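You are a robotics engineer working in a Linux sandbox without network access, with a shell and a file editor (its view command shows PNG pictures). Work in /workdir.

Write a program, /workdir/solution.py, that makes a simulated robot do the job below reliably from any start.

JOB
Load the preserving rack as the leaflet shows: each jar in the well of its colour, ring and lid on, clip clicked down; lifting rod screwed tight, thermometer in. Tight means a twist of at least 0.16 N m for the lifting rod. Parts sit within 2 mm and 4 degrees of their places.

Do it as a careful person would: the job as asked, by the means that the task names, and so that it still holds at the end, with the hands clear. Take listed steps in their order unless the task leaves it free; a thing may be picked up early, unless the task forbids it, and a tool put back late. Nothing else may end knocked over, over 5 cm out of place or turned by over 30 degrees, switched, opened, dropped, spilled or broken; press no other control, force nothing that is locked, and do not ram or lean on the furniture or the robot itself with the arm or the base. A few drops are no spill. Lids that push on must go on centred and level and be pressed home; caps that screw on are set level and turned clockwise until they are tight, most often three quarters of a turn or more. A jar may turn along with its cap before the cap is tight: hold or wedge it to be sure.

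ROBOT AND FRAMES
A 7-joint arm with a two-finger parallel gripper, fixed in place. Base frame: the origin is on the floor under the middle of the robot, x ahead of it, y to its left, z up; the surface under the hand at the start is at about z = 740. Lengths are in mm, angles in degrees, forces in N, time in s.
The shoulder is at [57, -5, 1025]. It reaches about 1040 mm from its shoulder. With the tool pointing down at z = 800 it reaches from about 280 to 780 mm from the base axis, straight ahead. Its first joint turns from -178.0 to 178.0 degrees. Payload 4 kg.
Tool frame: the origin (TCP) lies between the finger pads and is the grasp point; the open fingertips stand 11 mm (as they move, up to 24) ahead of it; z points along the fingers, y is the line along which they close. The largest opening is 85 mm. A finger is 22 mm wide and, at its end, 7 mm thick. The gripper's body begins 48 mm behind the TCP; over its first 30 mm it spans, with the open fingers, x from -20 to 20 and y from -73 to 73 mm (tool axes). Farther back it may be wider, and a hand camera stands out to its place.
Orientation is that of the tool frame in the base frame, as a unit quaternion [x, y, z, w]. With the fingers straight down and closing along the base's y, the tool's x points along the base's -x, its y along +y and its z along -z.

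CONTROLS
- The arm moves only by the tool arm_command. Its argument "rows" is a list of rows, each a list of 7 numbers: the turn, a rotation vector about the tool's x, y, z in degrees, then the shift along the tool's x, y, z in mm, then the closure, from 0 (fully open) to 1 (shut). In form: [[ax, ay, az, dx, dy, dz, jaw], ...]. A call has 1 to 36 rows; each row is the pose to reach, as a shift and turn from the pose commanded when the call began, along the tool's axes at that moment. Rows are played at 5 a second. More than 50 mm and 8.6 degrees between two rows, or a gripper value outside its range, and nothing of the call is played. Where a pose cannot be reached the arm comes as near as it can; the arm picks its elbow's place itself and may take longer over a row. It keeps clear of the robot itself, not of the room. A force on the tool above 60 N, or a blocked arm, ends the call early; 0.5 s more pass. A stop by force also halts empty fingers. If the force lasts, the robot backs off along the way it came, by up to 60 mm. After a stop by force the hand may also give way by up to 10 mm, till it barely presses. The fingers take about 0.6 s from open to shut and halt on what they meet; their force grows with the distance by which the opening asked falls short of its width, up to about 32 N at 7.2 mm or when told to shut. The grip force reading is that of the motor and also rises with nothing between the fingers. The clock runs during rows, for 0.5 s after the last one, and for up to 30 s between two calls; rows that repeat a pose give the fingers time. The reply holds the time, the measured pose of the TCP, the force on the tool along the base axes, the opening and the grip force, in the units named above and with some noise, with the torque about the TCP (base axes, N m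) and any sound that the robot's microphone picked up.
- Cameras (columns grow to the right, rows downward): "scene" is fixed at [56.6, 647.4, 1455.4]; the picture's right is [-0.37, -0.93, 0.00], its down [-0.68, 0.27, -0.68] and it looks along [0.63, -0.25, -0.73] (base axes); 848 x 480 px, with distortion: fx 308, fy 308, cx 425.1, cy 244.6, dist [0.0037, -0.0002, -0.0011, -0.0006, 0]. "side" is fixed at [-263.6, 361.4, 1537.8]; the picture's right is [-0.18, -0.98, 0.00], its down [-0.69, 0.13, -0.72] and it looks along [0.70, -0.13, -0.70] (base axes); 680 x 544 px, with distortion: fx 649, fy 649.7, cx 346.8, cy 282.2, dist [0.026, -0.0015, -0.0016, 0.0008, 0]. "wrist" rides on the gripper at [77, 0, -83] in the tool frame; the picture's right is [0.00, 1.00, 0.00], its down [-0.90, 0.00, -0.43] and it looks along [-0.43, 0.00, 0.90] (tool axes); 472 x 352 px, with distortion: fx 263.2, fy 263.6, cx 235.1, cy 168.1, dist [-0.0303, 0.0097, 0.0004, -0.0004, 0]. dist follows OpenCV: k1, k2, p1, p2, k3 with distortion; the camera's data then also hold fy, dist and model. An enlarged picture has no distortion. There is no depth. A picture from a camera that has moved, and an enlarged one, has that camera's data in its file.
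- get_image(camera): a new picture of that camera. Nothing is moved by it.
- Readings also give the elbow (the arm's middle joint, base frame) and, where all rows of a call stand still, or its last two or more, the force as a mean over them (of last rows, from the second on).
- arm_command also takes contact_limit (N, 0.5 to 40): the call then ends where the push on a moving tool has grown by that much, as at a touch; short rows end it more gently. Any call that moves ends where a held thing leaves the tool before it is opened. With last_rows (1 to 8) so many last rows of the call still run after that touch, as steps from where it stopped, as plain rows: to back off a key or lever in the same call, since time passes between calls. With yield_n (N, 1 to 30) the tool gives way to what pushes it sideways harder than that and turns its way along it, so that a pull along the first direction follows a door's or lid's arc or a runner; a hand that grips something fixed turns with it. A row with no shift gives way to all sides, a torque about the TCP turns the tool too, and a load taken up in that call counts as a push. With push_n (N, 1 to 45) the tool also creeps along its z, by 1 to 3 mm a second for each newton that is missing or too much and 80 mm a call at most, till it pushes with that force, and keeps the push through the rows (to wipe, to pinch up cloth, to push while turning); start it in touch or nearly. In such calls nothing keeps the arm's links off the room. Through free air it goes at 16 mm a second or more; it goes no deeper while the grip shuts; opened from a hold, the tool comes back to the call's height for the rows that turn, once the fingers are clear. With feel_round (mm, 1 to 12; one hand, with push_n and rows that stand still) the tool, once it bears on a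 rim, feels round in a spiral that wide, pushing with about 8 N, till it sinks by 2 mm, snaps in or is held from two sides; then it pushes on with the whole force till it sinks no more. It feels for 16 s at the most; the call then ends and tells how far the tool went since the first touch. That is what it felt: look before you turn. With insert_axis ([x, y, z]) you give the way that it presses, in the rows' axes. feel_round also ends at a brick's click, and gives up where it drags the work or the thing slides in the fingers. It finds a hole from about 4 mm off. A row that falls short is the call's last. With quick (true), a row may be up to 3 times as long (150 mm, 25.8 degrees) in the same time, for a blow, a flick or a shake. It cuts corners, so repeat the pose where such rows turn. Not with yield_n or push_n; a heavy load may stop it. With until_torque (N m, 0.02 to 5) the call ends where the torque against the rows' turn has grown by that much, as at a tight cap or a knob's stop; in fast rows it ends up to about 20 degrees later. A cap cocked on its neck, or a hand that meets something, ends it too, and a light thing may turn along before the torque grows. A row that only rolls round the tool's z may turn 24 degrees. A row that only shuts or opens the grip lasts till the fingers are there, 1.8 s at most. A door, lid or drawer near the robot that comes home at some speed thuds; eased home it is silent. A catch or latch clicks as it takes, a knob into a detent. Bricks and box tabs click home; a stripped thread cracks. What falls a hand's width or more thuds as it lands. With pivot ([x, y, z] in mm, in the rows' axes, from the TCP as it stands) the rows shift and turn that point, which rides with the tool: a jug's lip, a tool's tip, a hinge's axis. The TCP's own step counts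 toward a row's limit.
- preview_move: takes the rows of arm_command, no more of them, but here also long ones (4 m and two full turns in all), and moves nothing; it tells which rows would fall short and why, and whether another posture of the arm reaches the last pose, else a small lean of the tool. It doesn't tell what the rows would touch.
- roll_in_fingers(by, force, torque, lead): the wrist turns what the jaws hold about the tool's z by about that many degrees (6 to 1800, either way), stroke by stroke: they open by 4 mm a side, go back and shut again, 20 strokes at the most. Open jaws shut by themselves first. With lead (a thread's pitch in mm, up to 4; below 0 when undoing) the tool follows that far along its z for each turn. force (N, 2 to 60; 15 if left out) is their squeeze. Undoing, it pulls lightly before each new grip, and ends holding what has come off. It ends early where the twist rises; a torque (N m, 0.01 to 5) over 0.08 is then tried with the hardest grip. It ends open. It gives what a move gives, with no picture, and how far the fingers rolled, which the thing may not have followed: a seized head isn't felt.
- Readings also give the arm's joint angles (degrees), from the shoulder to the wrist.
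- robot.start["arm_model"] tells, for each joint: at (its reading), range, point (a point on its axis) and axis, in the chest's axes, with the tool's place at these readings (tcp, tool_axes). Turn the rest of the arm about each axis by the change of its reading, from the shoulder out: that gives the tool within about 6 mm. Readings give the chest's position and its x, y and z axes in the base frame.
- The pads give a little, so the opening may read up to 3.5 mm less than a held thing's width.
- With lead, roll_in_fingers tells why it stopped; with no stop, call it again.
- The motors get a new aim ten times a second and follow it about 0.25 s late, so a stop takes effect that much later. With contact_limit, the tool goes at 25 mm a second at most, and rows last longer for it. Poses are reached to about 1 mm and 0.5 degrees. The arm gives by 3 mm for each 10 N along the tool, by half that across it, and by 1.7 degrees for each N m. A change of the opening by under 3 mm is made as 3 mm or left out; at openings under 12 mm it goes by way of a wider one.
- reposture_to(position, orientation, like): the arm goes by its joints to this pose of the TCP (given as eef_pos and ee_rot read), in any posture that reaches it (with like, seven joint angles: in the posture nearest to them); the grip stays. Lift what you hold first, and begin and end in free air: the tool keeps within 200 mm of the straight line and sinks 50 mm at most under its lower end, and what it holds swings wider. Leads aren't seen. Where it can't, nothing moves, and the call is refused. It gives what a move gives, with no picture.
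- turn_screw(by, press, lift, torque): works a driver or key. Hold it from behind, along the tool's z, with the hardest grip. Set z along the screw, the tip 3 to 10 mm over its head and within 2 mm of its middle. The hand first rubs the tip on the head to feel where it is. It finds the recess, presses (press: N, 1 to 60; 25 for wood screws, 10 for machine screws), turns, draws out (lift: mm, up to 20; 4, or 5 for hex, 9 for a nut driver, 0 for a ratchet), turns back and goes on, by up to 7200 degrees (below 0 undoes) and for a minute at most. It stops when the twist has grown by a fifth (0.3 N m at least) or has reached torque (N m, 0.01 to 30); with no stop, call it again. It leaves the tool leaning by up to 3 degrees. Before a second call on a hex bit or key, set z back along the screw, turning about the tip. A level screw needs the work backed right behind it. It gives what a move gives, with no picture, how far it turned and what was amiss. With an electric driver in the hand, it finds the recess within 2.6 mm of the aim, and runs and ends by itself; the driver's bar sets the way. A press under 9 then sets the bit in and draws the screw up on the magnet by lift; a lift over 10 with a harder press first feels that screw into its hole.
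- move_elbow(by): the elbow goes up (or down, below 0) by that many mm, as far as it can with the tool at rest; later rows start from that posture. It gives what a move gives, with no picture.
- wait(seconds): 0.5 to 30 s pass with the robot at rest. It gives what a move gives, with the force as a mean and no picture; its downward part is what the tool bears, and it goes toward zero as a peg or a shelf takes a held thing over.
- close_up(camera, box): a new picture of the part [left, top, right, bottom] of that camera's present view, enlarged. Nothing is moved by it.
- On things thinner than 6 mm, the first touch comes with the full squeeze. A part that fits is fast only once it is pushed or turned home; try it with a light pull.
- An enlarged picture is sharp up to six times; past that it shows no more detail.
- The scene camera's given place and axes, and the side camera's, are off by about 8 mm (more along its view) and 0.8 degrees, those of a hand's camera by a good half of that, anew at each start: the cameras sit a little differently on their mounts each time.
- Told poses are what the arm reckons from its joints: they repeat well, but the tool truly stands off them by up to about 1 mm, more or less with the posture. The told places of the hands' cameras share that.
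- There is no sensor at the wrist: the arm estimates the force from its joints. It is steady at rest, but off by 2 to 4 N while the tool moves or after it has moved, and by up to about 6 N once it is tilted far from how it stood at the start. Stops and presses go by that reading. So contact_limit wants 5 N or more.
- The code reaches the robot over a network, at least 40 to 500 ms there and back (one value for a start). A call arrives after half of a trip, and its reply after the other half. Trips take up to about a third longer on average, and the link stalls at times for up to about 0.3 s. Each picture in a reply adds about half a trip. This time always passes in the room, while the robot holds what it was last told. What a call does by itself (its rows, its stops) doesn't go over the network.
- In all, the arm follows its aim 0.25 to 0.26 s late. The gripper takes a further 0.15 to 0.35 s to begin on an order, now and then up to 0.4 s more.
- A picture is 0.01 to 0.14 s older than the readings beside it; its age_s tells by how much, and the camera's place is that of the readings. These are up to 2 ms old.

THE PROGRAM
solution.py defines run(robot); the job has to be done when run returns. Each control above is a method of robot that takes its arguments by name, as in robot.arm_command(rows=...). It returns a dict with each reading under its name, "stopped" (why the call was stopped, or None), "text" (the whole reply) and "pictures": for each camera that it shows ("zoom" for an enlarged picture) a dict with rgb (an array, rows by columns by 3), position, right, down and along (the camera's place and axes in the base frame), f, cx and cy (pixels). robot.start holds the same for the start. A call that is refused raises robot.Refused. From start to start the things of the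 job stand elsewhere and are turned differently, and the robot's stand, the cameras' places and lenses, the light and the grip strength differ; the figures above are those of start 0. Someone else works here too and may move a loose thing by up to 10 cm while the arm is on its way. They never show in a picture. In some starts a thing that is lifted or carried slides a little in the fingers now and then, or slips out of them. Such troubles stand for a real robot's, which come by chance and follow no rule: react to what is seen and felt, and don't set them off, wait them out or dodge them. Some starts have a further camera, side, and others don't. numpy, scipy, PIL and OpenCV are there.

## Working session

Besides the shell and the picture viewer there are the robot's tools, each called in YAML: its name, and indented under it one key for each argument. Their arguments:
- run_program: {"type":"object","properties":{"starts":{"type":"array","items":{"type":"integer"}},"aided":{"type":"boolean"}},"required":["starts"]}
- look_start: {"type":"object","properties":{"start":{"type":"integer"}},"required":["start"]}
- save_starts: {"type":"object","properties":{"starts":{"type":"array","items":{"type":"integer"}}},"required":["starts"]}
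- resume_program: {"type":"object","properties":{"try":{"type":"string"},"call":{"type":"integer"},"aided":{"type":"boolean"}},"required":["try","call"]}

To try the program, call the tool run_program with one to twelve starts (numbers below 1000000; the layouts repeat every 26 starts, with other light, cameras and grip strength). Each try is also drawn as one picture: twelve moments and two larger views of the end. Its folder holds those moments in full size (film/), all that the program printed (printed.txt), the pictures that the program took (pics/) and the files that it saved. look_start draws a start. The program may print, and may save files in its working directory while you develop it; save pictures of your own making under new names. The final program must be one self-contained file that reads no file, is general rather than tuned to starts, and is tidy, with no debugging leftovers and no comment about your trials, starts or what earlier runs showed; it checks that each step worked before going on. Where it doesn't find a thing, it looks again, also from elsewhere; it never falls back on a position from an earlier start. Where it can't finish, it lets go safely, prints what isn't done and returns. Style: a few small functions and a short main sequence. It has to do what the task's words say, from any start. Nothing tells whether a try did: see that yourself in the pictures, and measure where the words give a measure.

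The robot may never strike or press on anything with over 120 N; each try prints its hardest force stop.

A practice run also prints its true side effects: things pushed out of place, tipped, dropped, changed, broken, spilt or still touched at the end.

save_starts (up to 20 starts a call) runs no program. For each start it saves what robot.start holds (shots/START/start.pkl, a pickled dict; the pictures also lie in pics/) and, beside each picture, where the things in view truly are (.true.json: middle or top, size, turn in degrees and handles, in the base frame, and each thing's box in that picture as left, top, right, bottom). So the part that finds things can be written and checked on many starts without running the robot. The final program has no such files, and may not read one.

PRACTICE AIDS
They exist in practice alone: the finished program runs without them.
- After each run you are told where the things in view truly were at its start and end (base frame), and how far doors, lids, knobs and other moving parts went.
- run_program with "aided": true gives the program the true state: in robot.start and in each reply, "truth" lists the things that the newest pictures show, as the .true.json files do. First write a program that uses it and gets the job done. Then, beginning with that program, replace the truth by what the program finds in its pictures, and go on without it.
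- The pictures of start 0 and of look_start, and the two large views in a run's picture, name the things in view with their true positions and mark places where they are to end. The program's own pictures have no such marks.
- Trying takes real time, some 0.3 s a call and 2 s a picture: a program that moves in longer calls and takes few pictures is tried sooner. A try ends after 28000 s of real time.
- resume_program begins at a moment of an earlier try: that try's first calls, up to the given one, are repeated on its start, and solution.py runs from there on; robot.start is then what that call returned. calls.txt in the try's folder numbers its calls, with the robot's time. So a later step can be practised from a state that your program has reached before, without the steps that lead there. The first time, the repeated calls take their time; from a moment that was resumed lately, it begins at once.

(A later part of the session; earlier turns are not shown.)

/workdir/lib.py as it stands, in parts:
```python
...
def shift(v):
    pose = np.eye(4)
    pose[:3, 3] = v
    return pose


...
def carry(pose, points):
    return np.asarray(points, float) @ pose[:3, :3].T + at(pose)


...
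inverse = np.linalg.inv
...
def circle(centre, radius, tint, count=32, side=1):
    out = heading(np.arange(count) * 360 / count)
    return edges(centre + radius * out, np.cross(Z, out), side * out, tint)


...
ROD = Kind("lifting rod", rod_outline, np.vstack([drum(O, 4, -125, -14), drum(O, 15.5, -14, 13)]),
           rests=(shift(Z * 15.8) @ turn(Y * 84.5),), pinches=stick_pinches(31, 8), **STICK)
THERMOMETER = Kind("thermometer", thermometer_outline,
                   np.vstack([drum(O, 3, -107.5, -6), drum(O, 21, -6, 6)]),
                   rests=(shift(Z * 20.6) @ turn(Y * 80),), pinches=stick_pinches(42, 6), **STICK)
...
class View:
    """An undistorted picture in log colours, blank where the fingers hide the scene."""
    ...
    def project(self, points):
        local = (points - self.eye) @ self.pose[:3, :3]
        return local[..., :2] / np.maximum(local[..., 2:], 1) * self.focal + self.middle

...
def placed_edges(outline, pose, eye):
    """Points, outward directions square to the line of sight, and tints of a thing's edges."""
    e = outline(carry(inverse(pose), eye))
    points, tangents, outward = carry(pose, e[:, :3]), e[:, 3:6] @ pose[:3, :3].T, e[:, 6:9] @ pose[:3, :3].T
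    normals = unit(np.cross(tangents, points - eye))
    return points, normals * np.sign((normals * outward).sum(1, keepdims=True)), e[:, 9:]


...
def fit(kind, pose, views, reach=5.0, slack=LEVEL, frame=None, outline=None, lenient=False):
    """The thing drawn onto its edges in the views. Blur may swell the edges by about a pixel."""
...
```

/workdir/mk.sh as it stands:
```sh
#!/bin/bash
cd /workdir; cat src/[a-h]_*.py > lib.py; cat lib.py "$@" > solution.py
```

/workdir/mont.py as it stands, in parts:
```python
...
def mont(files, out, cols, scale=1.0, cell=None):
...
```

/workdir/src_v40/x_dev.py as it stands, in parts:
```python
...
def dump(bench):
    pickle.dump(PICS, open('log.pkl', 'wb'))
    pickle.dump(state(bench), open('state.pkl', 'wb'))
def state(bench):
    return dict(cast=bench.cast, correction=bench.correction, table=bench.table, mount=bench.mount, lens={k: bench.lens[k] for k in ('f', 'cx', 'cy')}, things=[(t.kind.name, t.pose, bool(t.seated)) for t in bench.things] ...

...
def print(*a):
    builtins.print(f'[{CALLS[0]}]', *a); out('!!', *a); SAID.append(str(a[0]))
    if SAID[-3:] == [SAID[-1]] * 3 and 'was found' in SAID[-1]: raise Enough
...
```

```bash
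cd /workdir; cat mont.py; python - <<'P'
import glob,cv2,numpy as np
from mont import mont
ims=[]
for r in sorted(glob.glob('runs/041_*'))[:6]:
    f=r+'/pics/000_side.png'
    import os
    if not os.path.exists(f): f=r+'/pics/000_scene.png'
    im=cv2.imread(f); im=cv2.resize(im,(680,480)); ims.append(im)
mont(ims,'tmp/m.png',3,1)
P
```

```text
import sys, cv2, numpy as np
def mont(files, out, cols, scale=1.0, cell=None):
    ims=[cv2.imread(f) if isinstance(f,str) else f for f in files]
    ims=[i for i in ims if i is not None]
    def rs(i):
        s=scale if cell is None else min(cell[0]/i.shape[1],cell[1]/i.shape[0])
        return cv2.resize(i,None,fx=s,fy=s,interpolation=cv2.INTER_AREA if s<1 else cv2.INTER_CUBIC)
    ims=[rs(i) for i in ims]
    h=max(i.shape[0] for i in ims); w=max(i.shape[1] for i in ims)
    rows=(len(ims)+cols-1)//cols
    M=np.zeros((rows*h,cols*w,3),np.uint8)
    for k,i in enumerate(ims):
        M[(k//cols)*h:(k//cols)*h+i.shape[0],(k%cols)*w:(k%cols)*w+i.shape[1]]=i
    cv2.imwrite(out,M)
if __name__=='__main__':
    mont(sys.argv[4:],sys.argv[1],int(sys.argv[2]),float(sys.argv[3]))
```

View /workdir/tmp/m.png

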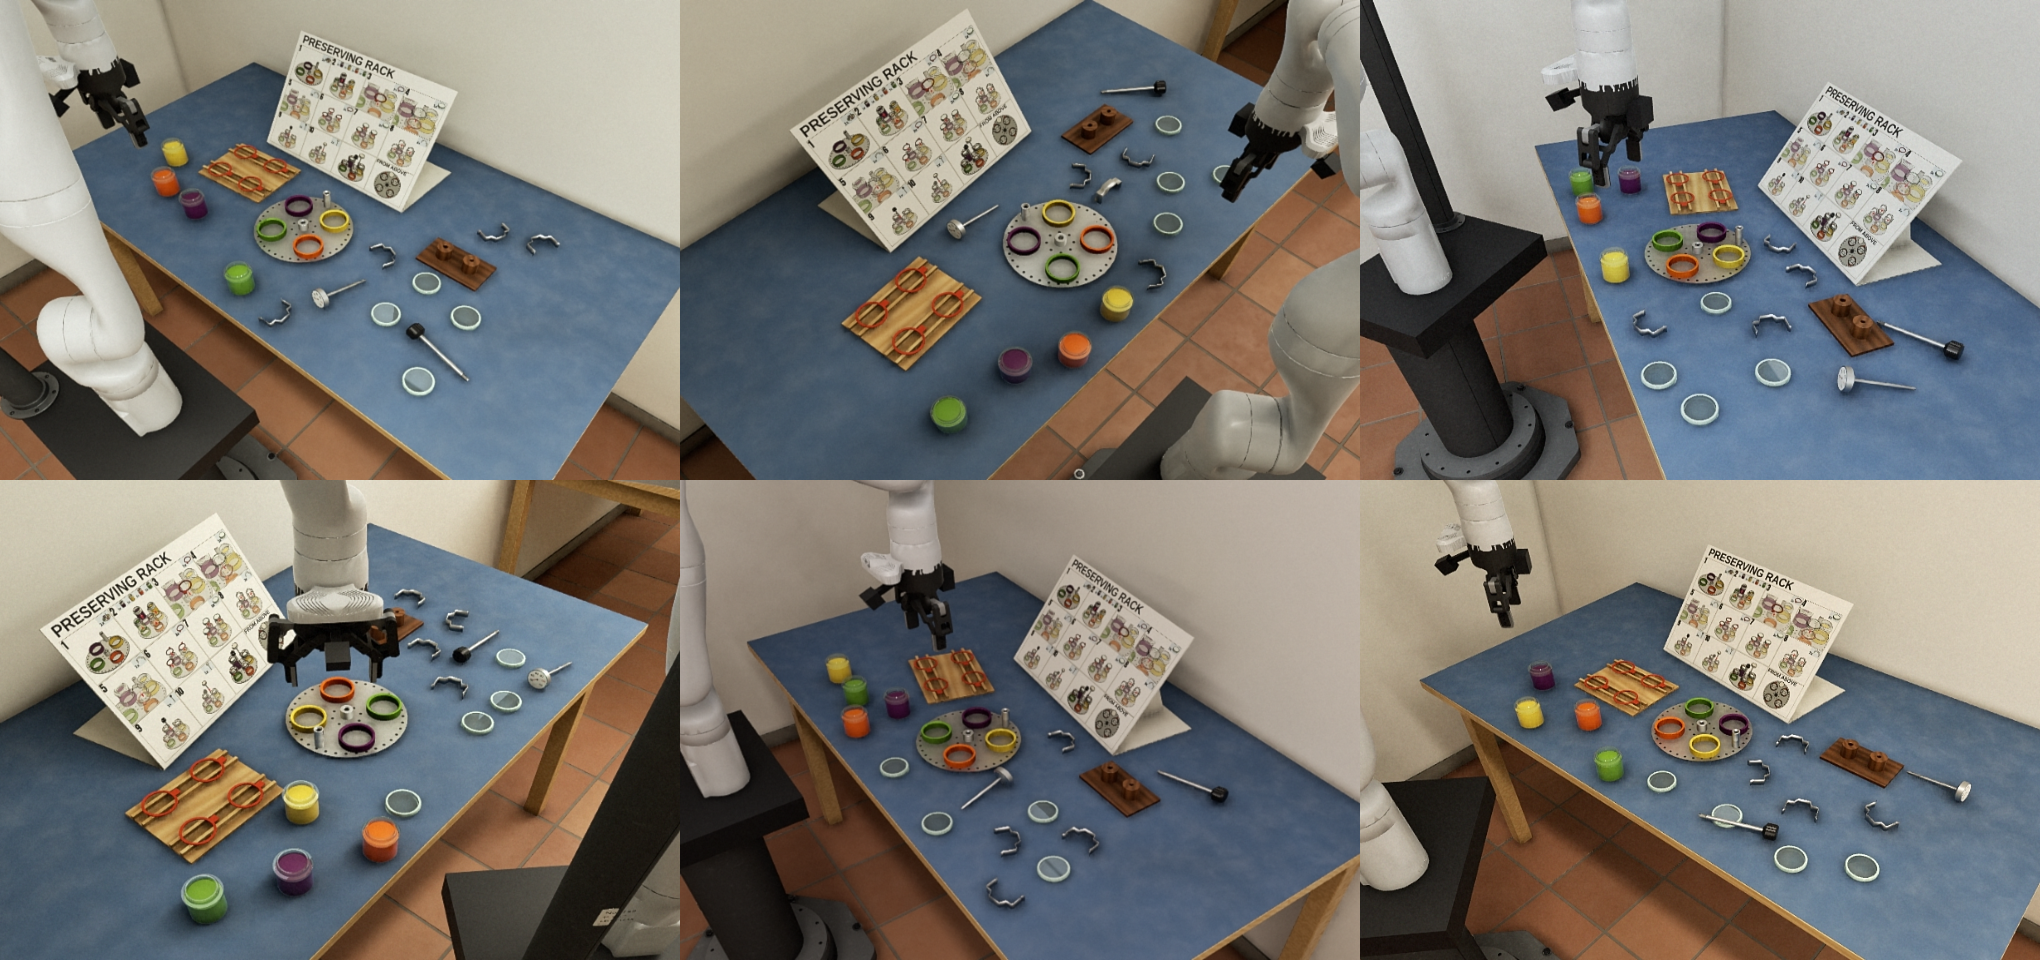

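```bash
cd /workdir; cat src/x_dev.py src/x_run.py; cat t35.py t36.py; cat xlib.py | head -80
```

```text
# ================================================================ development wrapper
import pickle, time, traceback
np.set_printoptions(suppress=True, precision=1, linewidth=200)
LOG, PICS, T0 = [], [], time.time()
CALLS = [0]
def out(*a):
    with open('log.txt', 'a') as f: f.write(' '.join(map(str, (f'[{CALLS[0]}]', *a))) + '\n')
def ps(pose):
    return f"{at(pose).round(1)} yaw {bearing(pose[:3,0] if abs(pose[2,0])<.9 else pose[:3,2]):.1f} tilt {between(pose[:3,2],Z):.1f}"
_view = View.__init__
def view_init(self, picture, hand, opening, correction):
    _view(self, picture, hand, opening, correction); self.n = len(PICS)
    z = {k: v for k, v in picture.items() if k != 'rgb'}
    z.update(rgb=cv2.imencode('.png', picture['rgb'])[1], tool=hand, width=opening, correction=correction, call=CALLS[0], name=traceback.extract_stack()[-3:][0].name, fits=[], truth=TRUTH[0]); PICS.append(z)
View.__init__ = view_init
TRUTH = [None]
class Spy:
    def __init__(s, r): s.r = r; s.start = r.start; s.Refused = r.Refused
    def __getattr__(s, n):
        def f(**k):
            CALLS[0] += 1
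            r = getattr(s.r, n)(**k)
            if 'truth' in r: TRUTH[0] = r['truth']
            ex = ' | '.join(l for l in r['text'].split('\n') if not l.startswith(('time_s','eef_pos','ee_rot','force:','moment','width','gripper_force','joint','elbow','chest','truth','mean force','stopped','stops so','no fault')))
            if n == 'preview_move':
                if 'fall short' in ex: out('   preview', ex[ex.find('('):][:150])
            elif n not in ('close_up', 'wait') and (r.get('stopped') or ex or n != 'arm_command' or VERBOSE):
                st = (r.get('stopped') or '').replace('the force on the tool changed by as much as was asked', 'TOUCH').split('; the commanded')[0]
                out('  ', n[:4], r.get('eef_pos'), 'F', r.get('force'), 'w', r.get('width'), st, ex[:200], r.get('joint angles') if n != 'arm_command' else '')
            return r
        return f
VERBOSE = False
def true_near(kind, p):
    name = kind.name.split()[-1]
    c = [t for t in TRUTH[0] or [] if t['name'].endswith(name)]
    if not c: return ''
    t = min(c, key=lambda t: apart(np.array(t['centre']), p))
    return f"TRUE {t['centre']} yaw {t['yaw']} tilt {t['tilt']} z {t['foot_top_z']}" if apart(np.array(t['centre']), p) < 80 else ''
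def report(bench):
    out('cast', bench.cast.round(2).tolist(), 'correction', at(bench.correction), turn_of(bench.correction).round(2).tolist())
    for t in bench.things: out(' ', t.kind.name, ps(t.pose), f'm {t.match:.2f} v{len(t.views)}', true_near(t.kind, t.place)[:26])
def dump(bench):
    pickle.dump(PICS, open('log.pkl', 'wb'))
    pickle.dump(state(bench), open('state.pkl', 'wb'))
def state(bench):
    return dict(cast=bench.cast, correction=bench.correction, table=bench.table, mount=bench.mount, lens={k: bench.lens[k] for k in ('f', 'cx', 'cy')}, things=[(t.kind.name, t.pose, bool(t.seated)) for t in bench.things], call=CALLS[0])

_fit = fit
def fit(kind, pose, views, *a, **k):
    t = _fit(kind, pose, views, *a, **k)
    who = traceback.extract_stack()[-2].name
    if who not in ('locate', 'find_rack') and views:
        d = inverse(a[2] if len(a) > 2 else level_frame(pose))
        e = d @ t.pose @ inverse(pose) @ inverse(d)
        PICS[views[0].n]['fits'].append((kind.name, pose, t.pose, t.match))
        out(f'  {who} #{views[0].n} {kind.name} m {t.match:.2f} d', at(e), turn_of(e), ps(t.pose), true_near(kind, t.place) if len(views) == 1 else '')
    return t
_take = take
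def take(bench, thing, grasp):
    _take(bench, thing, grasp); out('  width', bench.arm.width)
_lower = lower
def lower(bench, target, *a):
    h = _lower(bench, target, *a); hand = target @ inverse(bench.arm.load.pose)
    out('  lower', to_polar(hand, 0).round(), 'err', at(bench.arm.pose) - at(hand), turn_of(inverse(hand) @ bench.arm.pose)); return h
STATES = {}
import builtins
SAID = []
class Enough(Exception): pass
def print(*a):
    builtins.print(f'[{CALLS[0]}]', *a); out('!!', *a); SAID.append(str(a[0]))
    if SAID[-3:] == [SAID[-1]] * 3 and 'was found' in SAID[-1]: raise Enough
_add = add_things
def add_things(bench, kinds, views, *a):
    n = len(bench.things); t0 = time.time(); _add(bench, kinds, views, *a); lack = [k.name for k in STOCK if bench.lacks(k)]
    if (len(STATES) or lack) and kinds != (BOARD, STAND): out('  found', *a, f'{time.time()-t0:.0f}s', ' '.join(f'{t.kind.name[:5]} {t.place[0]:.0f},{t.place[1]:.0f},{t.place[2]:.0f}:{t.match:.2f}' for t in bench.things[n:] if t.match < .8 or n > 5 and len(bench.things) - n < 4), 'LACK' * bool(lack), *lack)
_offsets = edge_offsets
def edge_offsets(view, outline, pose, reach, *a):
    r = _offsets(view, outline, pose, reach, *a)
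    if outline is rack_marks and reach == 1.5: out(f'  rackcheck #{view.n} n {len(r[3])} plain {r[3].mean() if len(r[3]) else 0:.2f}')
    return r
_approach = approach
def approach(bench, thing, grasp):
    h = thing.pose @ grasp.pose
    out('approach', thing.kind.name, 'polar', to_polar(h, 0).round(), 'open', grasp.opening, 'cost', round(grasp.cost, 1), f't {time.time()-T0:.0f}')
    return _approach(bench, thing, grasp)
KINDS = {k.name: k for k in (*STOCK, RACK, LEAFLET)}
def restore(robot, s):
    b = Bench.__new__(Bench); b.arm = Arm(robot); b.lens = dict(s['lens'], rgb=np.zeros((352, 472, 3))); b.mount = s['mount']; b.correction = s['correction']; b.table = s['table']
    b.held = None; b.lost = {}; b.tried = []; b.cast = s.get('cast', O); b.sweeps = 1; b.surveyed = b.rack_known = True; b.things = [Thing(KINDS[n], p, seated=d) for n, p, d in s['things']]; CALLS[0] = s['call']
    for t in b.things:
        if t.seated:
            c = min(WELLS, key=lambda c: apart(at(in_well(b, c, 0)), t.place)); f = {RING: seat_ring, LID: seat_lid, CLIP: seat_clip, ROD: seat_rod, THERMOMETER: seat_thermometer}.get(t.kind, seat_jar)
            t.seated = (f,) if t.kind in STICKS else (f, c)
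    for name, x, y in s.get('lost', []): b.lost[KINDS[name]] = np.array([x, y, TABLE]); b.surveyed = False
    return b
INJECT = {}
_follow = Arm.follow
def follow(self, poses, **limits):
    who = [f.name for f in traceback.extract_stack()[-4:-1]]
    p = INJECT.get(self.load.kind.name.split()[-1], 0) if self.load else 0
    share = 1 if who[-1] == 'bring' else 0.3 if 'take' in who and 'grip' not in who else 0.1 if 'lower' in who else 0
    if p and INJECT['left'] > 0 and RNG[0].random() < p * share:
        k = RNG[0].integers(1, len(poses) + 1); INJECT['left'] -= 1; was = self.opening
        _follow(self, poses[:k], **limits); name = self.load.kind.name
        self.opening = self.width + 5; _follow(self, [self.pose] * 3); self.opening = was
        _follow(self, [self.pose] * 3); out('INJECT', name, who[-2:], k, len(poses), 'from', ps(self.pose @ self.load.pose)); return True
    return _follow(self, poses, **limits)
Arm.follow = follow
RNG = [None]
def run(robot):
    bench = restore(Spy(robot), RESUME) if RESUME else Bench(Spy(robot))
    RNG[0] = np.random.default_rng(int(abs(sum(robot.start['eef_pos'])) * 1000 + bench.lens['f'] * 1e4))
    try:
        if not RESUME:
            try: recover(bench)
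            except Trouble as e: print('first survey', e)
            report(bench)
        while undone(bench):
            i = steps().index(undone(bench)[0]); STATES[i] = state(bench)
            if i >= LAST: break
            out('STEP', i, undone(bench)[0][0].__name__, *undone(bench)[0][1:])
            if not advance(bench): raise Trouble('gave up')
        else: STATES[18] = state(bench); withdraw(bench)
    except (Trouble, Enough) as e: print('TROUBLE', e)
    except Exception as e: print('CRASH', repr(e)[:150]); out(traceback.format_exc())
    finally:
        dump(bench); pickle.dump(STATES, open('states.pkl', 'wb')); out('real', time.time() - T0)
import pickle,mock,numpy as np, solution as S
from solution import *
s=pickle.load(open('runs/040_start61/states.pkl','rb'))[12]
m=mock.Mock(9,S); b=S.restore(m,s); b.arm.straighten(b.obstacles()); arm=b.arm
lid=b.loose(LID)[0]; tg=in_well(b,'yellow',58)
c,g=best_grasp(b,lid,lid_grasps(lid),[tg]); h=lid.pose@g.pose; print(c,to_polar(h,0).round())
m.T=raised(h); arm.reading={**arm.reading,**m.rd()}; arm.opening=0; arm.reading['width']=53.7
arm.load=Thing(LID,inverse(h)@lid.pose); ob=b.obstacles(lid)
print('room',arm.room(arm.pose,ob))
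for _,t in ranked_targets(b,lid,g,[tg],arm.reading['joint angles'][6])[:2]:
    goal=raised(t@inverse(arm.load.pose),45); print(to_polar(goal,0).round(),arm.room(goal,ob))
    for p in routes(to_polar(arm.pose,arm.reading['joint angles'][6]),to_polar(goal,wrist_angles(goal)[3]),.7):
        print(all(map(wrist_angles,p[3:])),[round(arm.room(q,ob)) for q in p][:16])
from lib import *
np.set_printoptions(suppress=True,precision=1,linewidth=200)
for k,rest in enumerate(CLIP.rests):
    t=Thing(CLIP,flat(np.array([500,0,TABLE]))@rest); body=carry(t.pose,np.vstack([grid(a - Y * 8, b - a, Y * 16, pitch=1) for a, b in zip(CLIP_LINE, CLIP_LINE[1:])]))
    d={}
    for g in any_grasps(t):
        h=t.pose@g.pose; d.setdefault((round(g.width),round(g.opening)),set()).add((round(between(h[:3,2],-Z)),float(round(min(hand_gap(h@shift(-Z*b),g.opening,body) for b in (0,5,10,20)),1))))
    print(k); [print('  ',a,sorted(b)) for a,b in d.items()]
import numpy as np, time, pickle
from scipy.spatial.transform import Rotation as Rot
def U(v):
    v=np.asarray(v,float); return v/np.linalg.norm(v)
def Rz(a): return Rot.from_euler('z',a,degrees=True).as_matrix()
def Ry(a): return Rot.from_euler('y',a,degrees=True).as_matrix()
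def Rx(a): return Rot.from_euler('x',a,degrees=True).as_matrix()
DOWN=np.diag([-1.,1,-1])
CAM=np.array([77.,0,-83]); CAL=U([-0.4308,0,0.9025])
SH=np.array([60.,0,1025]); L1,L2,L3=420.8,314.4,309.5
def ik(p,R,psi=0):
    w=np.array(p)-L3*R[:,2]-SH; d=np.linalg.norm(w)
    c=(d*d-L1*L1-L2*L2)/(2*L1*L2)
    if abs(c)>1: return None
    q4=np.arccos(c); q2=np.arctan2(np.hypot(w[0],w[1]),w[2])-np.arctan2(L2*np.sin(q4),L1+L2*c)
    A=Rot.from_rotvec(w/d*np.radians(psi)).as_matrix()@Rz(np.degrees(np.arctan2(w[1],w[0])))@Ry(np.degrees(q2))
    a=Rot.from_matrix(A).as_euler('ZYZ',degrees=True)
    B=(A@Ry(np.degrees(q4))).T@R@np.diag([-1.,-1,1])
    b=Rot.from_matrix(B).as_euler('ZYZ',degrees=True)
    return np.array([a[0],a[1],-a[2],np.degrees(q4),-b[0],b[1],-b[2]])
def extra(r):
    return ' | '.join(l for l in r['text'].split('\n') if not l.startswith(('time_s','eef_pos','ee_rot','force:','moment','width','gripper_force','joint','elbow','chest','truth','mean force','stopped','stops so')))
def jw(w): return float(np.clip(1-w/85.,0,1))
def hv(a): return np.array([np.cos(np.radians(a)),np.sin(np.radians(a)),0])
def dn(a):
    "tool down with its camera toward heading a"
    return Rz(a+180)@DOWN
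def tip(w): return 24.2-57+np.sqrt(57**2-max(w/2-6.3,0)**2)
def tl(a,t):
    "camera toward heading a, fingers tilted by t toward a"
    return Rz(a)@Ry(-t)@Rz(180)@DOWN
class X:
    def touch(s,dz,lim=6):
        r=s.go(s.p+[0,0,-dz],contact_limit=lim); return r['eef_pos'][2]
    def up(s,dz,**k): return s.go(s.p+[0,0,dz],**k)
    def grip(s,w): return s.go(jaw=jw(w),hold=4)
    def out(s,*a): print(*a,file=open('log.txt','a'))
    def truth(s,name,near=None):
        s.r.get_image(camera='scene') if 0 else None
        r=s.r.get_image(camera='wrist')
        for t in r.get('truth',[]):
            if name in t['name'] and (near is None or np.linalg.norm(np.array(t['centre'][:2])-near[:2])<40): s.out('   TRUTH',t['name'],t['centre'],t['size'],t['yaw'],t['tilt'],t['foot_top_z'])
    def pic(s,cam='wrist',name=None):
        r=s.r.get_image(camera=cam); z=dict(r['pictures'][cam]); z.update(name=name,p=s.last['eef_pos'],q=s.last['ee_rot'],w=s.last['width']); s.log.append(z); return z
    def __init__(s,robot):
        s.r=robot; s.last=robot.start; s.jaw=0.0; s.sync(); s.log=[]; s.verbose=False; s.cams=dict(robot.start.get('pictures',{})); s.jaw=jw(s.last['width'])
    def sync(s):
        s.p=np.array(s.last['eef_pos'],float); s.R=Rot.from_quat(s.last['ee_rot']).as_matrix()
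    def go(s,p=None,R=None,jaw=None,step=45,hold=0,**kw):
        p=s.p if p is None else np.array(p,float); R=s.R if R is None else R
        if jaw is not None: s.jaw=jaw
        d=s.R.T@(p-s.p); rv=np.degrees(Rot.from_matrix(s.R.T@R).as_rotvec())
        n=int(max(1,np.ceil(np.linalg.norm(d)/step),np.ceil(np.linalg.norm(rv)/8)))
        rows=[[*(rv*k/n),*(d*k/n),s.jaw] for k in range(1,n+1)]; rows+= [rows[-1]]*hold
        t=time.time()
        s.last=s.r.arm_command(rows=[[float(x) for x in r] for r in rows],**kw)
        s.p,s.R=p,R
        e=np.array(s.last['eef_pos'])-p
        er=np.degrees(Rot.from_matrix(R.T@Rot.from_quat(s.last['ee_rot']).as_matrix()).as_rotvec())
        if s.verbose or s.last['stopped'] or extra(s.last) or hold>=4: s.out('go',p.round(1),'err',e.round(1),er.round(1),'F',s.last['force'],'w',s.last['width'],s.last['gripper_force'],(s.last['stopped'] or '').replace('the force on the tool changed by as much as was asked','TOUCH').replace('the commanded pose','cmd').replace("now lies on the row's line, as far along as the tool got",'line')[:90],extra(s.last))
        if s.last['stopped']: s.sync()
        return s.last
    def re(s,p,R,like=None):
        kw={} if like is None else {'like':[float(a) for a in like]}
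        s.last=s.r.reposture_to(position=[float(a) for a in p],orientation=[float(a) for a in Rot.from_matrix(R).as_quat()],**kw)
        s.p=np.array(p,float); s.R=R
        s.out('re',s.p.round(1),'err',(np.array(s.last['eef_pos'])-p).round(1),s.last['stopped'],s.last['joint angles'])
    def viewpose(s,target,dist,yaw,tilt):
        "camera looks at target; tilt of the camera axis from vertical (toward heading yaw)"
        R=Rz(yaw)@Ry(-(tilt-25.5))@DOWN
        c=np.array(target,float)-R@CAL*dist
        return c-R@CAM,R
    def look(s,target,dist,yaw,tilt,rad,name=None):
        p,R=s.viewpose(target,dist,yaw,tilt); q=ik(p,R); s.out(name,'ik',None if q is None else q.round())
        if q is None or abs(q[6])>165 or abs(q[5])>115: s.out('SKIP'); return
        if abs(q[6]-s.last['joint angles'][6])>150:
            s.go([s.p[0],s.p[1],max(s.p[2],960)]); s.re([p[0],p[1],max(p[2],960)],R,q)
        s.go(p,R,hold=1); return s.zoom(target,rad,name=name)
    def zoom(s,target,rad,cam='wrist',name=None):
        if cam=='wrist':
```

```bash
cd /workdir; grep -n -A45 "seat_thermometer" runs/041_start97/log.txt | cut -c1-220 | head -120
```

```text
242:[815] STEP 17 seat_thermometer
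243-[815] approach thermometer polar [377. -25. 774.  -0.  -0.  13.] open 18 cost 0.0 t 1352
244-[819]   look_again #128 thermometer m 0.71 d [ 0.3 -0.2  0. ] [-0.   0.   0.1] [ 372.1 -153.7  760.6] yaw 168.0 tilt 80.0 
245-[819]   look_again #128 thermometer m 0.91 d [-0.2  0.   0. ] [ 0. -0. -0.] [ 372.3 -153.7  760.6] yaw 168.0 tilt 80.0 
246-[824]   width 6.0
247-[829]    arm_ [526.3, -263.0, 772.9] F [-0.5, 1.2, 1.2] w 6.0 stopped in row 2: TOUCH  
248-[829]   lower [536. -29. 773.  -1.  15. -85.] err [-0.2  0.1 -0.3] [ 0.3  0.  -0.2]
249-[831] approach thermometer polar [530. -25. 768. -45.   1. -91.] open 58 cost 0.0 t 1361
250-[835]   look_again #129 thermometer m 0.86 d [-0. -0.  0.] [-0.  -0.   0.4] [ 535.2 -234.1  760.6] yaw 64.2 tilt 80.0 
251-[840]   width 41.2
252-[845]    arm_ [587.1, -231.7, 856.7] F [1.5, 0.9, 0.7] w 41.2 stopped in row 1: TOUCH  
253-[845]   lower [ 576.  -24.  857.   28.  -21. -126.] err [-0.5 -0.7 -0. ] [-0.4 -0.1  0.1]
254-[848]   regauge #130 thermometer m 1.00 d [-0.  -0.2 -0. ] [ 0.2 -0.2 -0.2] [ 593.1 -227.6  859.2] yaw 45.2 tilt 0.2 
255-[852]   rackcheck #131 n 41 plain 1.00
256-[855]    arm_ [550.0, 224.4, 873.5] F [0.1, 1.7, -0.5] w 41.2 stopped in row 3: TOUCH  
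257-[855]   lower [ 539.   25.  864.   34.   -6. -100.] err [0.1 0.8 9.7] [ 0.1 -0.4 -0.3]
258-[858] !! Trouble: the thermometer did not stay upright
259-[862]    repo [470.0, 186.3, 1029.9] F [-0.7, 2.1, 0.2] w 0.0   [22.5, 20.4, -2.4, 84.3, 0.7, 75.3, -0.7]
260-[885]    repo [316.2, 369.4, 1029.7] F [-0.6, 2.0, 1.1] w 0.0   [54.0, 20.3, -1.4, 84.5, 0.3, 75.3, 0.0]
261-[977]   found 0 9s therm 586,169,761:0.87 
262-[977] approach thermometer polar [555.  15. 774.   0.   0. -83.] open 18 cost 0.0 t 1439
263-[981]   look_again #160 thermometer m 0.66 d [0.9 0.  0. ] [0. 0. 0.] [586.  169.3 760.6] yaw 111.4 tilt 80.0 
264-[981]   look_again #160 thermometer m 0.86 d [-0.4 -0.1  0. ] [-0.  -0.  -0.1] [586.3 168.9 760.6] yaw 111.4 tilt 80.0 
265-[986]   width 5.6
266-[991]    arm_ [586.6, -256.7, 774.8] F [-0.7, 4.0, 1.7] w 5.6 stopped in row 2: TOUCH  
267-[991]   lower [585. -26. 773.  -1.  15. -84.] err [ 0.4 -0.2  1.6] [-0.1  0.1  0. ]
268-[993] approach thermometer polar [580. -22. 768. -45.   1. -91.] open 58 cost 0.0 t 1454
269-[997]   look_again #161 thermometer m 0.86 d [-0.9 -2.6  0. ] [-0.   0.  -0.3] [ 595.9 -229.6  760.6] yaw 66.6 tilt 80.0 
270-[1002]   width 41.2
271-[1007]    arm_ [484.1, -221.8, 855.7] F [-0.8, 0.5, 0.8] w 41.2 stopped in row 1: TOUCH  
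272-[1007]   lower [ 478.  -28.  856.   34.  -10. -107.] err [ 0.2 -0.6 -0.2] [-0.3 -0.  -0.1]
273-[1010]   regauge #162 thermometer m 0.98 d [-0.  -0.1 -0. ] [ 0.1 -0.  -0.1] [ 488.3 -217.2  859.8] yaw 60.1 tilt 0.4 
274-[1014]   rackcheck #163 n 68 plain 0.96
275-[1017]    arm_ [551.0, 225.7, 862.7] F [-0.8, 0.7, 2.4] w 41.2 stopped in row 3: TOUCH  
276-[1017]   lower [540.  25. 862.  35.   3. -85.] err [0.1 0.8 0.3] [-0.2 -0.2 -0.1]
277-[1026]    repo [485.0, 149.6, 1029.6] F [-1.2, 2.0, 1.8] w 57.6   [19.7, 20.3, 0.3, 84.5, 0.2, 75.1, -0.3]
278-[1026] real 1473.9821543693542
```

```bash
cd /workdir; ./mk.sh; cat > t37.py <<'P'
"regauge of the stick's tip in the rack-check picture"
import pickle,glob,sys
from lib import *
from mont import mont
np.set_printoptions(suppress=True,precision=1,linewidth=200)
def view(z,cast):
    p=dict(z,rgb=cv2.imdecode(z['rgb'],1)); v=View(p,z['tool'],z['width'],z['correction']); v.colours-=cast; return v,p['rgb']
cases=[]
for r in sorted(glob.glob('runs/03[68]_*')+glob.glob('runs/04[01]_*')):
    try: P=pickle.load(open(r+'/log.pkl','rb')); cast=pickle.load(open(r+'/state.pkl','rb'))['cast']
    except Exception as e: continue
    for i,z in enumerate(P[:-1]):
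        for name,p0,p1,m in z['fits']:
            if name in ('lifting rod','thermometer') and p1[2,2]>.9 and m>.45 and P[i+1]['call']-z['call']<8:
                cases.append((r[5:],i,name,inverse(z['tool'])@p1,P[i+1],cast,z))
pickle.dump(cases,open('tmp/tips.pkl','wb'))
for r,i,name,load,z,cast,_ in cases:
    kind,ol=(ROD,rod_tip) if name=='lifting rod' else (THERMOMETER,thermometer_tip)
    v,im=view(z,cast); pose=z['tool']@load; tip=Z*kind.body[:,2].min(); s=''
    for len_ in (False,True):
        t=fit(kind,pose,[v],9,(0,.3,0,.5,5,.5),z['tool']@shift(Z*15),ol,len_)
        s+=f' | m {t.match:.2f} d {np.linalg.norm(carry(t.pose,tip)-carry(pose,tip)):.1f}'
    print(r,i,name[:5],s)
P
python t37.py
```

```text
038_start49 124 lifti  | m 0.20 d 4.0 | m 0.31 d 16.3
038_start49 127 therm  | m 0.94 d 0.4 | m 0.97 d 0.4
038_start50 125 lifti  | m 0.21 d 3.0 | m 0.79 d 1.2
038_start50 157 therm  | m 0.94 d 0.8 | m 0.97 d 0.8
038_start51 100 lifti  | m 0.00 d 0.9 | m 0.98 d 1.5
038_start51 104 therm  | m 0.64 d 1.6 | m 0.57 d 8.5
038_start52 145 lifti  | m 0.00 d 10.2 | m 0.91 d 0.1
038_start52 149 therm  | m 1.00 d 0.5 | m 1.00 d 0.5
038_start54 171 lifti  | m 0.00 d 11.0 | m 0.67 d 1.0
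038_start54 175 therm  | m 0.29 d 2.4 | m 0.71 d 1.3
038_start55 188 lifti  | m 0.07 d 5.3 | m 0.00 d 14.6
038_start55 191 therm  | m 0.96 d 1.4 | m 0.99 d 1.4
038_start57 125 lifti  | m 0.00 d 11.7 | m 0.91 d 0.8
038_start57 129 therm  | m 0.20 d 2.8 | m 0.45 d 1.3
038_start58 182 lifti  | m 0.00 d 10.3 | m 0.68 d 0.7
038_start58 186 therm  | m 0.98 d 1.3 | m 1.00 d 1.3
038_start59 129 lifti  | m 0.00 d 10.4 | m 0.64 d 1.1
038_start59 132 therm  | m 0.17 d 6.3 | m 0.32 d 6.0
038_start60 116 lifti  | m 0.00 d 11.6 | m 0.69 d 0.8
038_start60 120 therm  | m 0.96 d 0.6 | m 0.98 d 0.6
040_start61 161 lifti  | m 0.00 d 12.3 | m 0.79 d 0.9
040_start61 165 therm  | m 0.57 d 0.9 | m 0.71 d 0.6
040_start62 130 lifti  | m 0.00 d 10.3 | m 0.82 d 0.7
040_start62 133 therm  | m 0.61 d 4.9 | m 0.71 d 4.9
040_start63 261 lifti  | m 0.00 d 11.9 | m 0.77 d 0.7
040_start63 291 therm  | m 0.79 d 1.2 | m 0.56 d 6.3
040_start64 147 lifti  | m 0.10 d 11.7 | m 0.74 d 0.2
040_start64 151 therm  | m 1.00 d 0.6 | m 1.00 d 0.6
040_start65 154 lifti  | m 0.11 d 10.2 | m 0.73 d 0.6
040_start65 158 therm  | m 0.80 d 1.4 | m 0.93 d 1.5
040_start66 144 lifti  | m 0.19 d 11.5 | m 0.79 d 0.8
040_start66 148 therm  | m 0.99 d 0.3 | m 0.99 d 0.3
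040_start67 154 lifti  | m 0.00 d 10.5 | m 0.84 d 0.5
040_start67 158 therm  | m 0.49 d 5.8 | m 0.46 d 1.3
040_start68 173 lifti  | m 0.29 d 2.0 | m 0.59 d 12.8
040_start68 177 therm  | m 0.96 d 2.3 | m 1.00 d 2.3
040_start70 95 lifti  | m 0.00 d 11.5 | m 0.79 d 1.1
040_start70 99 therm  | m 0.87 d 6.7 | m 0.94 d 6.7
040_start71 185 lifti  | m 0.00 d 10.7 | m 0.77 d 0.5
040_start71 189 therm  | m 0.54 d 7.2 | m 0.91 d 7.0
040_start72 99 lifti  | m 0.12 d 10.8 | m 0.89 d 0.7
040_start72 102 therm  | m 0.22 d 2.3 | m 0.45 d 1.3
041_start73 161 lifti  | m 0.09 d 10.7 | m 0.36 d 8.9
041_start73 165 therm  | m 0.65 d 9.2 | m 0.79 d 9.3
041_start74 97 lifti  | m 0.00 d 0.7 | m 0.95 d 0.7
041_start74 100 therm  | m 0.79 d 0.1 | m 0.79 d 0.1
041_start75 98 lifti  | m 0.08 d 6.2 | m 0.59 d 16.5
041_start75 101 therm  | m 0.82 d 0.0 | m 0.84 d 0.0
041_start76 155 lifti  | m 0.19 d 6.0 | m 0.73 d 1.3
041_start76 158 therm  | m 0.61 d 0.6 | m 0.91 d 0.5
041_start77 100 lifti  | m 0.00 d 0.4 | m 0.98 d 0.2
041_start77 104 therm  | m 0.77 d 5.8 | m 0.88 d 5.8
041_start78 118 lifti  | m 0.00 d 11.2 | m 0.88 d 0.2
041_start78 122 therm  | m 0.91 d 0.2 | m 1.00 d 0.3
041_start79 401 lifti  | m 0.00 d 11.0 | m 0.77 d 0.2
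041_start79 405 therm  | m 0.39 d 4.9 | m 0.56 d 10.7
041_start80 174 lifti  | m 0.00 d 13.7 | m 0.67 d 0.4
041_start80 178 therm  | m 0.80 d 0.5 | m 0.58 d 4.6
041_start81 115 lifti  | m 0.00 d 16.4 | m 0.37 d 16.6
041_start81 118 therm  | m 0.69 d 2.2 | m 0.71 d 2.2
041_start87 98 lifti  | m 0.21 d 11.7 | m 0.65 d 13.2
041_start87 102 therm  | m 0.72 d 0.4 | m 0.78 d 0.4
041_start95 129 lifti  | m 0.00 d 11.1 | m 0.85 d 0.5
041_start95 133 therm  | m 0.28 d 5.6 | m 0.39 d 5.4
041_start97 126 lifti  | m 0.00 d 9.9 | m 0.80 d 0.5
041_start97 130 therm  | m 0.64 d 4.9 | m 0.38 d 4.6
041_start97 162 therm  | m 0.58 d 5.1 | m 0.81 d 5.0
```

```bash
cd /workdir; cat > t38.py <<'P'
import pickle,glob,sys
from lib import *
from mont import mont
np.set_printoptions(suppress=True,precision=1,linewidth=200)
def view(z,cast):
    p=dict(z,rgb=cv2.imdecode(z['rgb'],1)); v=View(p,z['tool'],z['width'],z['correction']); v.colours-=cast; return v,p['rgb']
ims=[]
for r,i,name,load,z,cast,z0 in pickle.load(open('tmp/tips.pkl','rb')):
    if name!='thermometer': continue
    kind,ol=(ROD,rod_tip) if name=='lifting rod' else (THERMOMETER,thermometer_tip)
    v,im=view(z,cast); pose=z['tool']@load; tip=Z*kind.body[:,2].min()
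    pts=placed_edges(ol,pose,v.eye)[0]; px=v.project(pts); c=v.project(carry(pose,Z*-85))
    k=200/ (v.focal/np.linalg.norm(carry(pose,Z*-85)-v.eye)*45)
    M=np.array([[k,0,100-k*c[0]],[0,k,100-k*c[1]]]); o=cv2.warpAffine(im[...,::-1].copy(),M,(200,200))
    for p in px: cv2.circle(o,tuple(np.int32(p*k+M[:,2])),1,(0,0,255),-1)
    cv2.putText(o,f'{r[-2:]} {i}',(3,14),0,.5,(0,255,255),1); ims.append(o)
mont(ims,'tmp/m.png',9,1)
P
python t38.py
```

```text
(no output)
```

View /workdir/tmp/m.png

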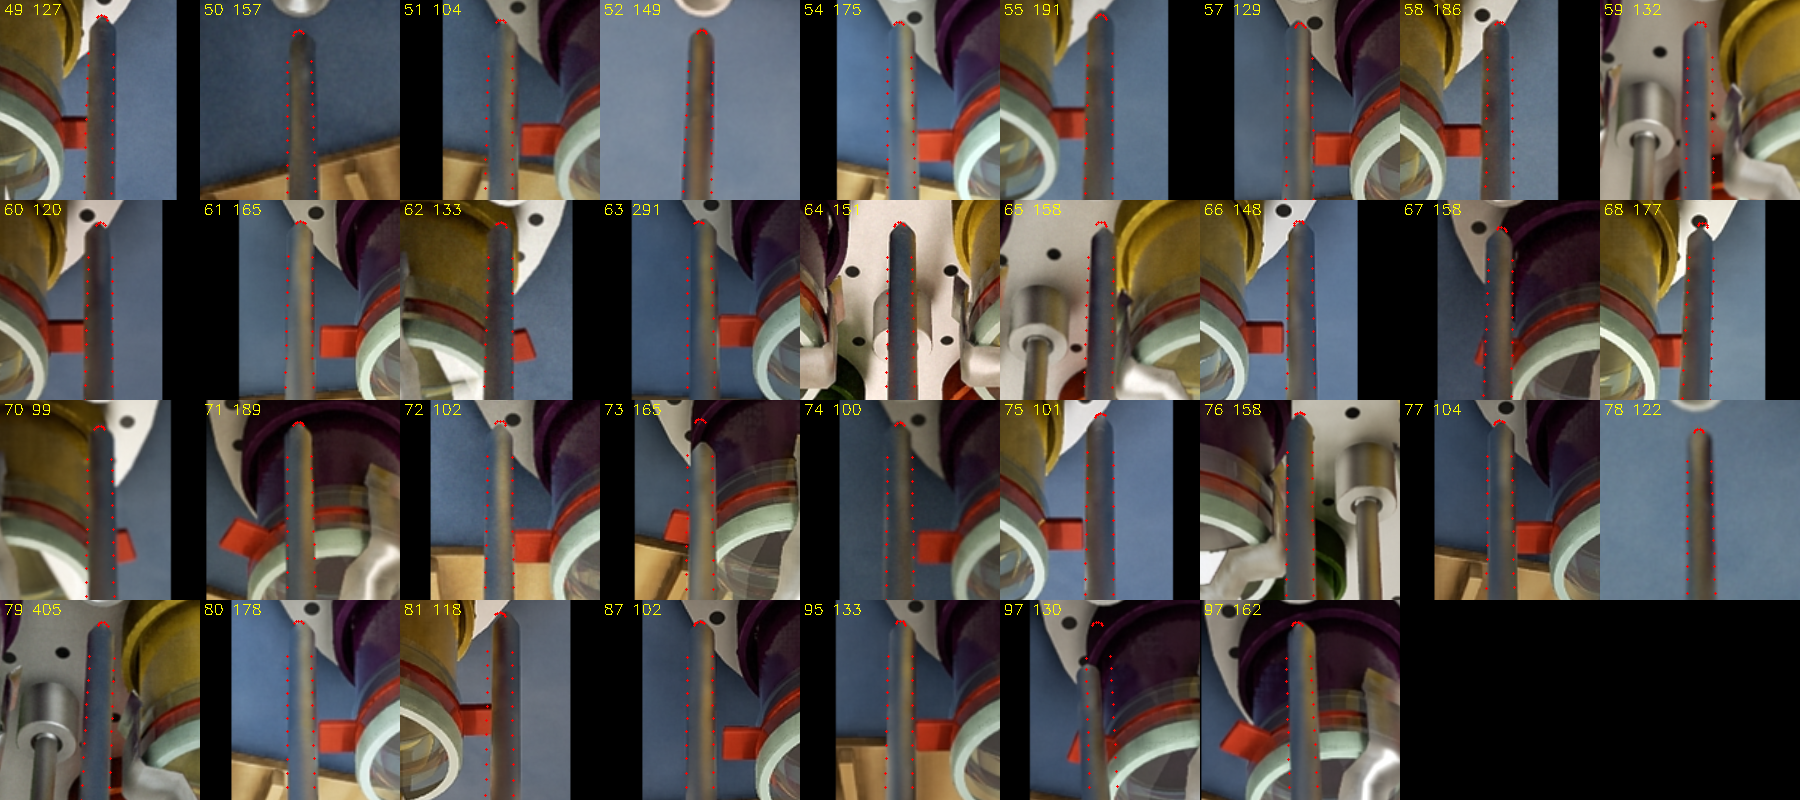

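```bash
cd /workdir; grep -n -B8 -A10 -i "60 N\|above\|missed" runs/041_start97/log.txt | cut -c1-260 | head -60; grep -l "missed" runs/0[34]*/log.txt; grep -h -B2 "missed" runs/03[68]*/log.txt runs/04*/log.txt | cut -c1-200
```

```text
176-[530]   rackcheck #87 n 121 plain 0.99
177-[533]    arm_ [413.8, 279.4, 846.6] F [-0.5, 1.9, 1.6] w 16.0 stopped in row 2: TOUCH  
178-[533]   lower [450.  38. 846.   0.   0.  51.] err [0.3 0.2 0.9] [0.2 0.  0.3]
179-[536]    arm_ [413.8, 279.2, 845.3] F [-1.6, -0.2, 18.9] w 16.0  heard: snap 
180-[539] STEP 14 seat_clip purple
181-[539] approach clip polar [ 265.  -37.  761.    0.    0. -122.] open 76 cost 0.0 t 942
182-[543]   look_again #88 clip m 0.83 d [ 0. -0.  0.] [-0.  -0.  -0.2] [ 274.2 -157.8  748. ] yaw -69.4 tilt 90.0 
183-[543]   look_again #88 clip m 0.87 d [ 0. -0.  0.] [ 0.  -0.   0.1] [ 274.2 -157.8  748. ] yaw -69.3 tilt 90.0 
184:[547]    arm_ [272.4, -159.4, 763.9] F [-1.4, 3.2, -0.3] w 0.0 stopped in row 1: the force on the tool passed its limit at 60 N (the readings are from after the stop)  
185:[548] !! Trouble: the fingers missed the clip
186-[552]    repo [420.0, -270.4, 1029.7] F [-1.6, 1.5, 0.6] w 76.0   [-35.8, 20.3, 1.7, 84.5, -0.6, 75.2, 0.4]
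187-[571]    repo [335.9, 355.9, 1030.0] F [-2.1, 2.4, -1.1] w 76.0   [51.5, 20.4, -0.9, 84.3, 0.5, 75.4, -0.3]
188-[663]   check_load #115 ring m 0.70 d [ 0.9  0.2 -0. ] [-0.   0.   0.2] [508.2 277.2 805.9] yaw -1.3 tilt 0.9 
189-[667]   check_load #116 ring m 0.56 d [-0.1  0.8  0. ] [ 0.  -0.   0.8] [507.7 185.4 806.1] yaw -0.5 tilt 0.7 
190-[667]   found 0 103s  
191-[667] approach clip polar [300. -48. 763.  45.  -5.  84.] open 76 cost 0.0 t 1126
192-[671]   look_again #117 clip m 0.89 d [-0.2 -1.1  0. ] [-0.   0.  -0.2] [ 266.  -218.8  748. ] yaw -54.5 tilt 90.0 
193-[671]   look_again #117 clip m 0.83 d [0.1 0.2 0. ] [ 0.  -0.  -0.1] [ 266.2 -218.7  748. ] yaw -54.6 tilt 90.0 
194-[676]   width 60.8
195-[681]    arm_ [486.8, -313.7, 767.4] F [-2.2, 2.8, 0.8] w 60.8 stopped in row 2: TOUCH  
runs/030_start4/log.txt
runs/030_start6/log.txt
runs/031_start13/log.txt
runs/031_start15/log.txt
runs/032_start17/log.txt
runs/032_start22/log.txt
runs/032_start25/log.txt
runs/038_start49/log.txt
runs/038_start50/log.txt
runs/038_start52/log.txt
runs/038_start55/log.txt
runs/039_start54/log.txt
runs/040_start61/log.txt
runs/040_start64/log.txt
runs/041_start78/log.txt
runs/041_start79/log.txt
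runs/041_start81/log.txt
runs/041_start97/log.txt
[390]   look_again #79 lid m 0.87 d [-0.4 -0.9  0. ] [ 0.  0. -0.] [728.7  22.5 740. ] yaw -0.0 tilt 0.0 
[390]   look_again #79 lid m 0.85 d [0.1 0.2 0. ] [ 0.  0. -0.] [728.8  22.7 740. ] yaw -0.0 tilt 0.0 
[395] !! Trouble: the fingers missed the lid
--
[210]   look_again #51 lid m 0.94 d [-0.2 -0.2  0. ] [0. 0. 0.] [297.4 256.3 740. ] yaw 0.0 tilt 0.0 
[210]   look_again #51 lid m 0.94 d [0.1 0.1 0. ] [ 0.  0. -0.] [297.6 256.4 740. ] yaw -0.0 tilt 0.0 
[215] !! Trouble: the fingers missed the lid
--
[123]   look_again #36 green jar m 0.73 d [0.3 0.  0. ] [ 0.  0. -0.] [394.9 200.9 740. ] yaw -0.0 tilt 0.0 
[123]   look_again #36 green jar m 0.74 d [-0.1  0.   0. ] [0. 0. 0.] [394.8 200.9 740. ] yaw 0.0 tilt 0.0 
[128] !! Trouble: the fingers missed the green jar
--
[384]   look_again #86 ring m 0.84 d [ 0.6 -0.4  0. ] [ 0.   0.  -0.4] [570.4 469.2 755. ] yaw -50.9 tilt 0.0 
[384]   look_again #86 ring m 0.87 d [-0.2  0.1  0. ] [ 0.  0. -0.] [570.4 469.4 755. ] yaw -50.9 tilt 0.0 
[389] !! Trouble: the fingers missed the ring
--
[553]   look_again #137 ring m 0.78 d [ 0.5 -0.2  0. ] [ 0.   0.  -0.4] [571.7 478.8 755. ] yaw -31.2 tilt 0.0 
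[553]   look_again #137 ring m 0.79 d [-0.2  0.1  0. ] [ 0.  0. -0.] [571.6 479.  755. ] yaw -31.2 tilt 0.0 
[558] !! Trouble: the fingers missed the ring
--
[623]   look_again #114 lid m 0.83 d [-0.8 -0.7  0. ] [0. 0. 0.] [ 795.2 -322.2  740. ] yaw 0.0 tilt 0.0 
[623]   look_again #114 lid m 0.86 d [0.2 0.2 0. ] [0. 0. 0.] [ 795.4 -322.   740. ] yaw 0.0 tilt 0.0 
[628] !! Trouble: the fingers missed the lid
--
[208]   look_again #43 yellow jar m 0.80 d [0.5 0.6 0. ] [ 0.  0. -0.] [190.4 493.1 740. ] yaw -0.0 tilt 0.0 
[208]   look_again #43 yellow jar m 0.84 d [-0.1 -0.1  0. ] [0. 0. 0.] [190.3 493.  740. ] yaw 0.0 tilt 0.0 
[213] !! Trouble: the fingers missed the yellow jar
--
[197]   look_again #39 yellow jar m 0.88 d [ 0.1 -0.1  0. ] [0. 0. 0.] [223.2 385.8 740. ] yaw 0.0 tilt 0.0 
[197]   look_again #39 yellow jar m 0.87 d [-0.  -0.1  0. ] [ 0.  0. -0.] [223.2 385.8 740. ] yaw -0.0 tilt 0.0 
[202] !! Trouble: the fingers missed the yellow jar
--
[1055]   look_again #250 purple jar m 0.29 d [-0.3 -0.2  0. ] [0. 0. 0.] [529.9 -39.9 740. ] yaw 0.0 tilt 0.0 
[1055]   look_again #250 purple jar m 0.34 d [-0.2 -0.1  0. ] [ 0.  0. -0.] [529.8 -40.  740. ] yaw -0.0 tilt 0.0 
[1060] !! Trouble: the fingers missed the purple jar
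--
[1692]   look_again #358 clip m 0.91 d [ 0.6 -0.6 -0. ] [-0. -0. -0.] [ 401.9 -300.9  748. ] yaw 168.6 tilt 90.0 
[1692]   look_again #358 clip m 0.77 d [-0.2  0.3  0. ] [-0.   0.   0.1] [ 402.1 -301.2  748. ] yaw 168.7 tilt 90.0 
[1697] !! Trouble: the fingers missed the clip
--
[508]   look_again #81 clip m 0.67 d [-0.5 -0.1  0. ] [0.  0.  0.1] [649.6  53.5 748. ] yaw 136.1 tilt 90.0 
[508]   look_again #81 clip m 0.80 d [0.2 0.  0. ] [ 0.  0. -0.] [649.4  53.6 748. ] yaw 136.1 tilt 90.0 
[513] !! Trouble: the fingers missed the clip
--
[543]   look_again #88 clip m 0.87 d [ 0. -0.  0.] [ 0.  -0.   0.1] [ 274.2 -157.8  748. ] yaw -69.3 tilt 90.0 
[547]    arm_ [272.4, -159.4, 763.9] F [-1.4, 3.2, -0.3] w 0.0 stopped in row 1: the force on the tool passed its limit at 60 N (the readings are from after the stop)  
[548] !! Trouble: the fingers missed the clip
```

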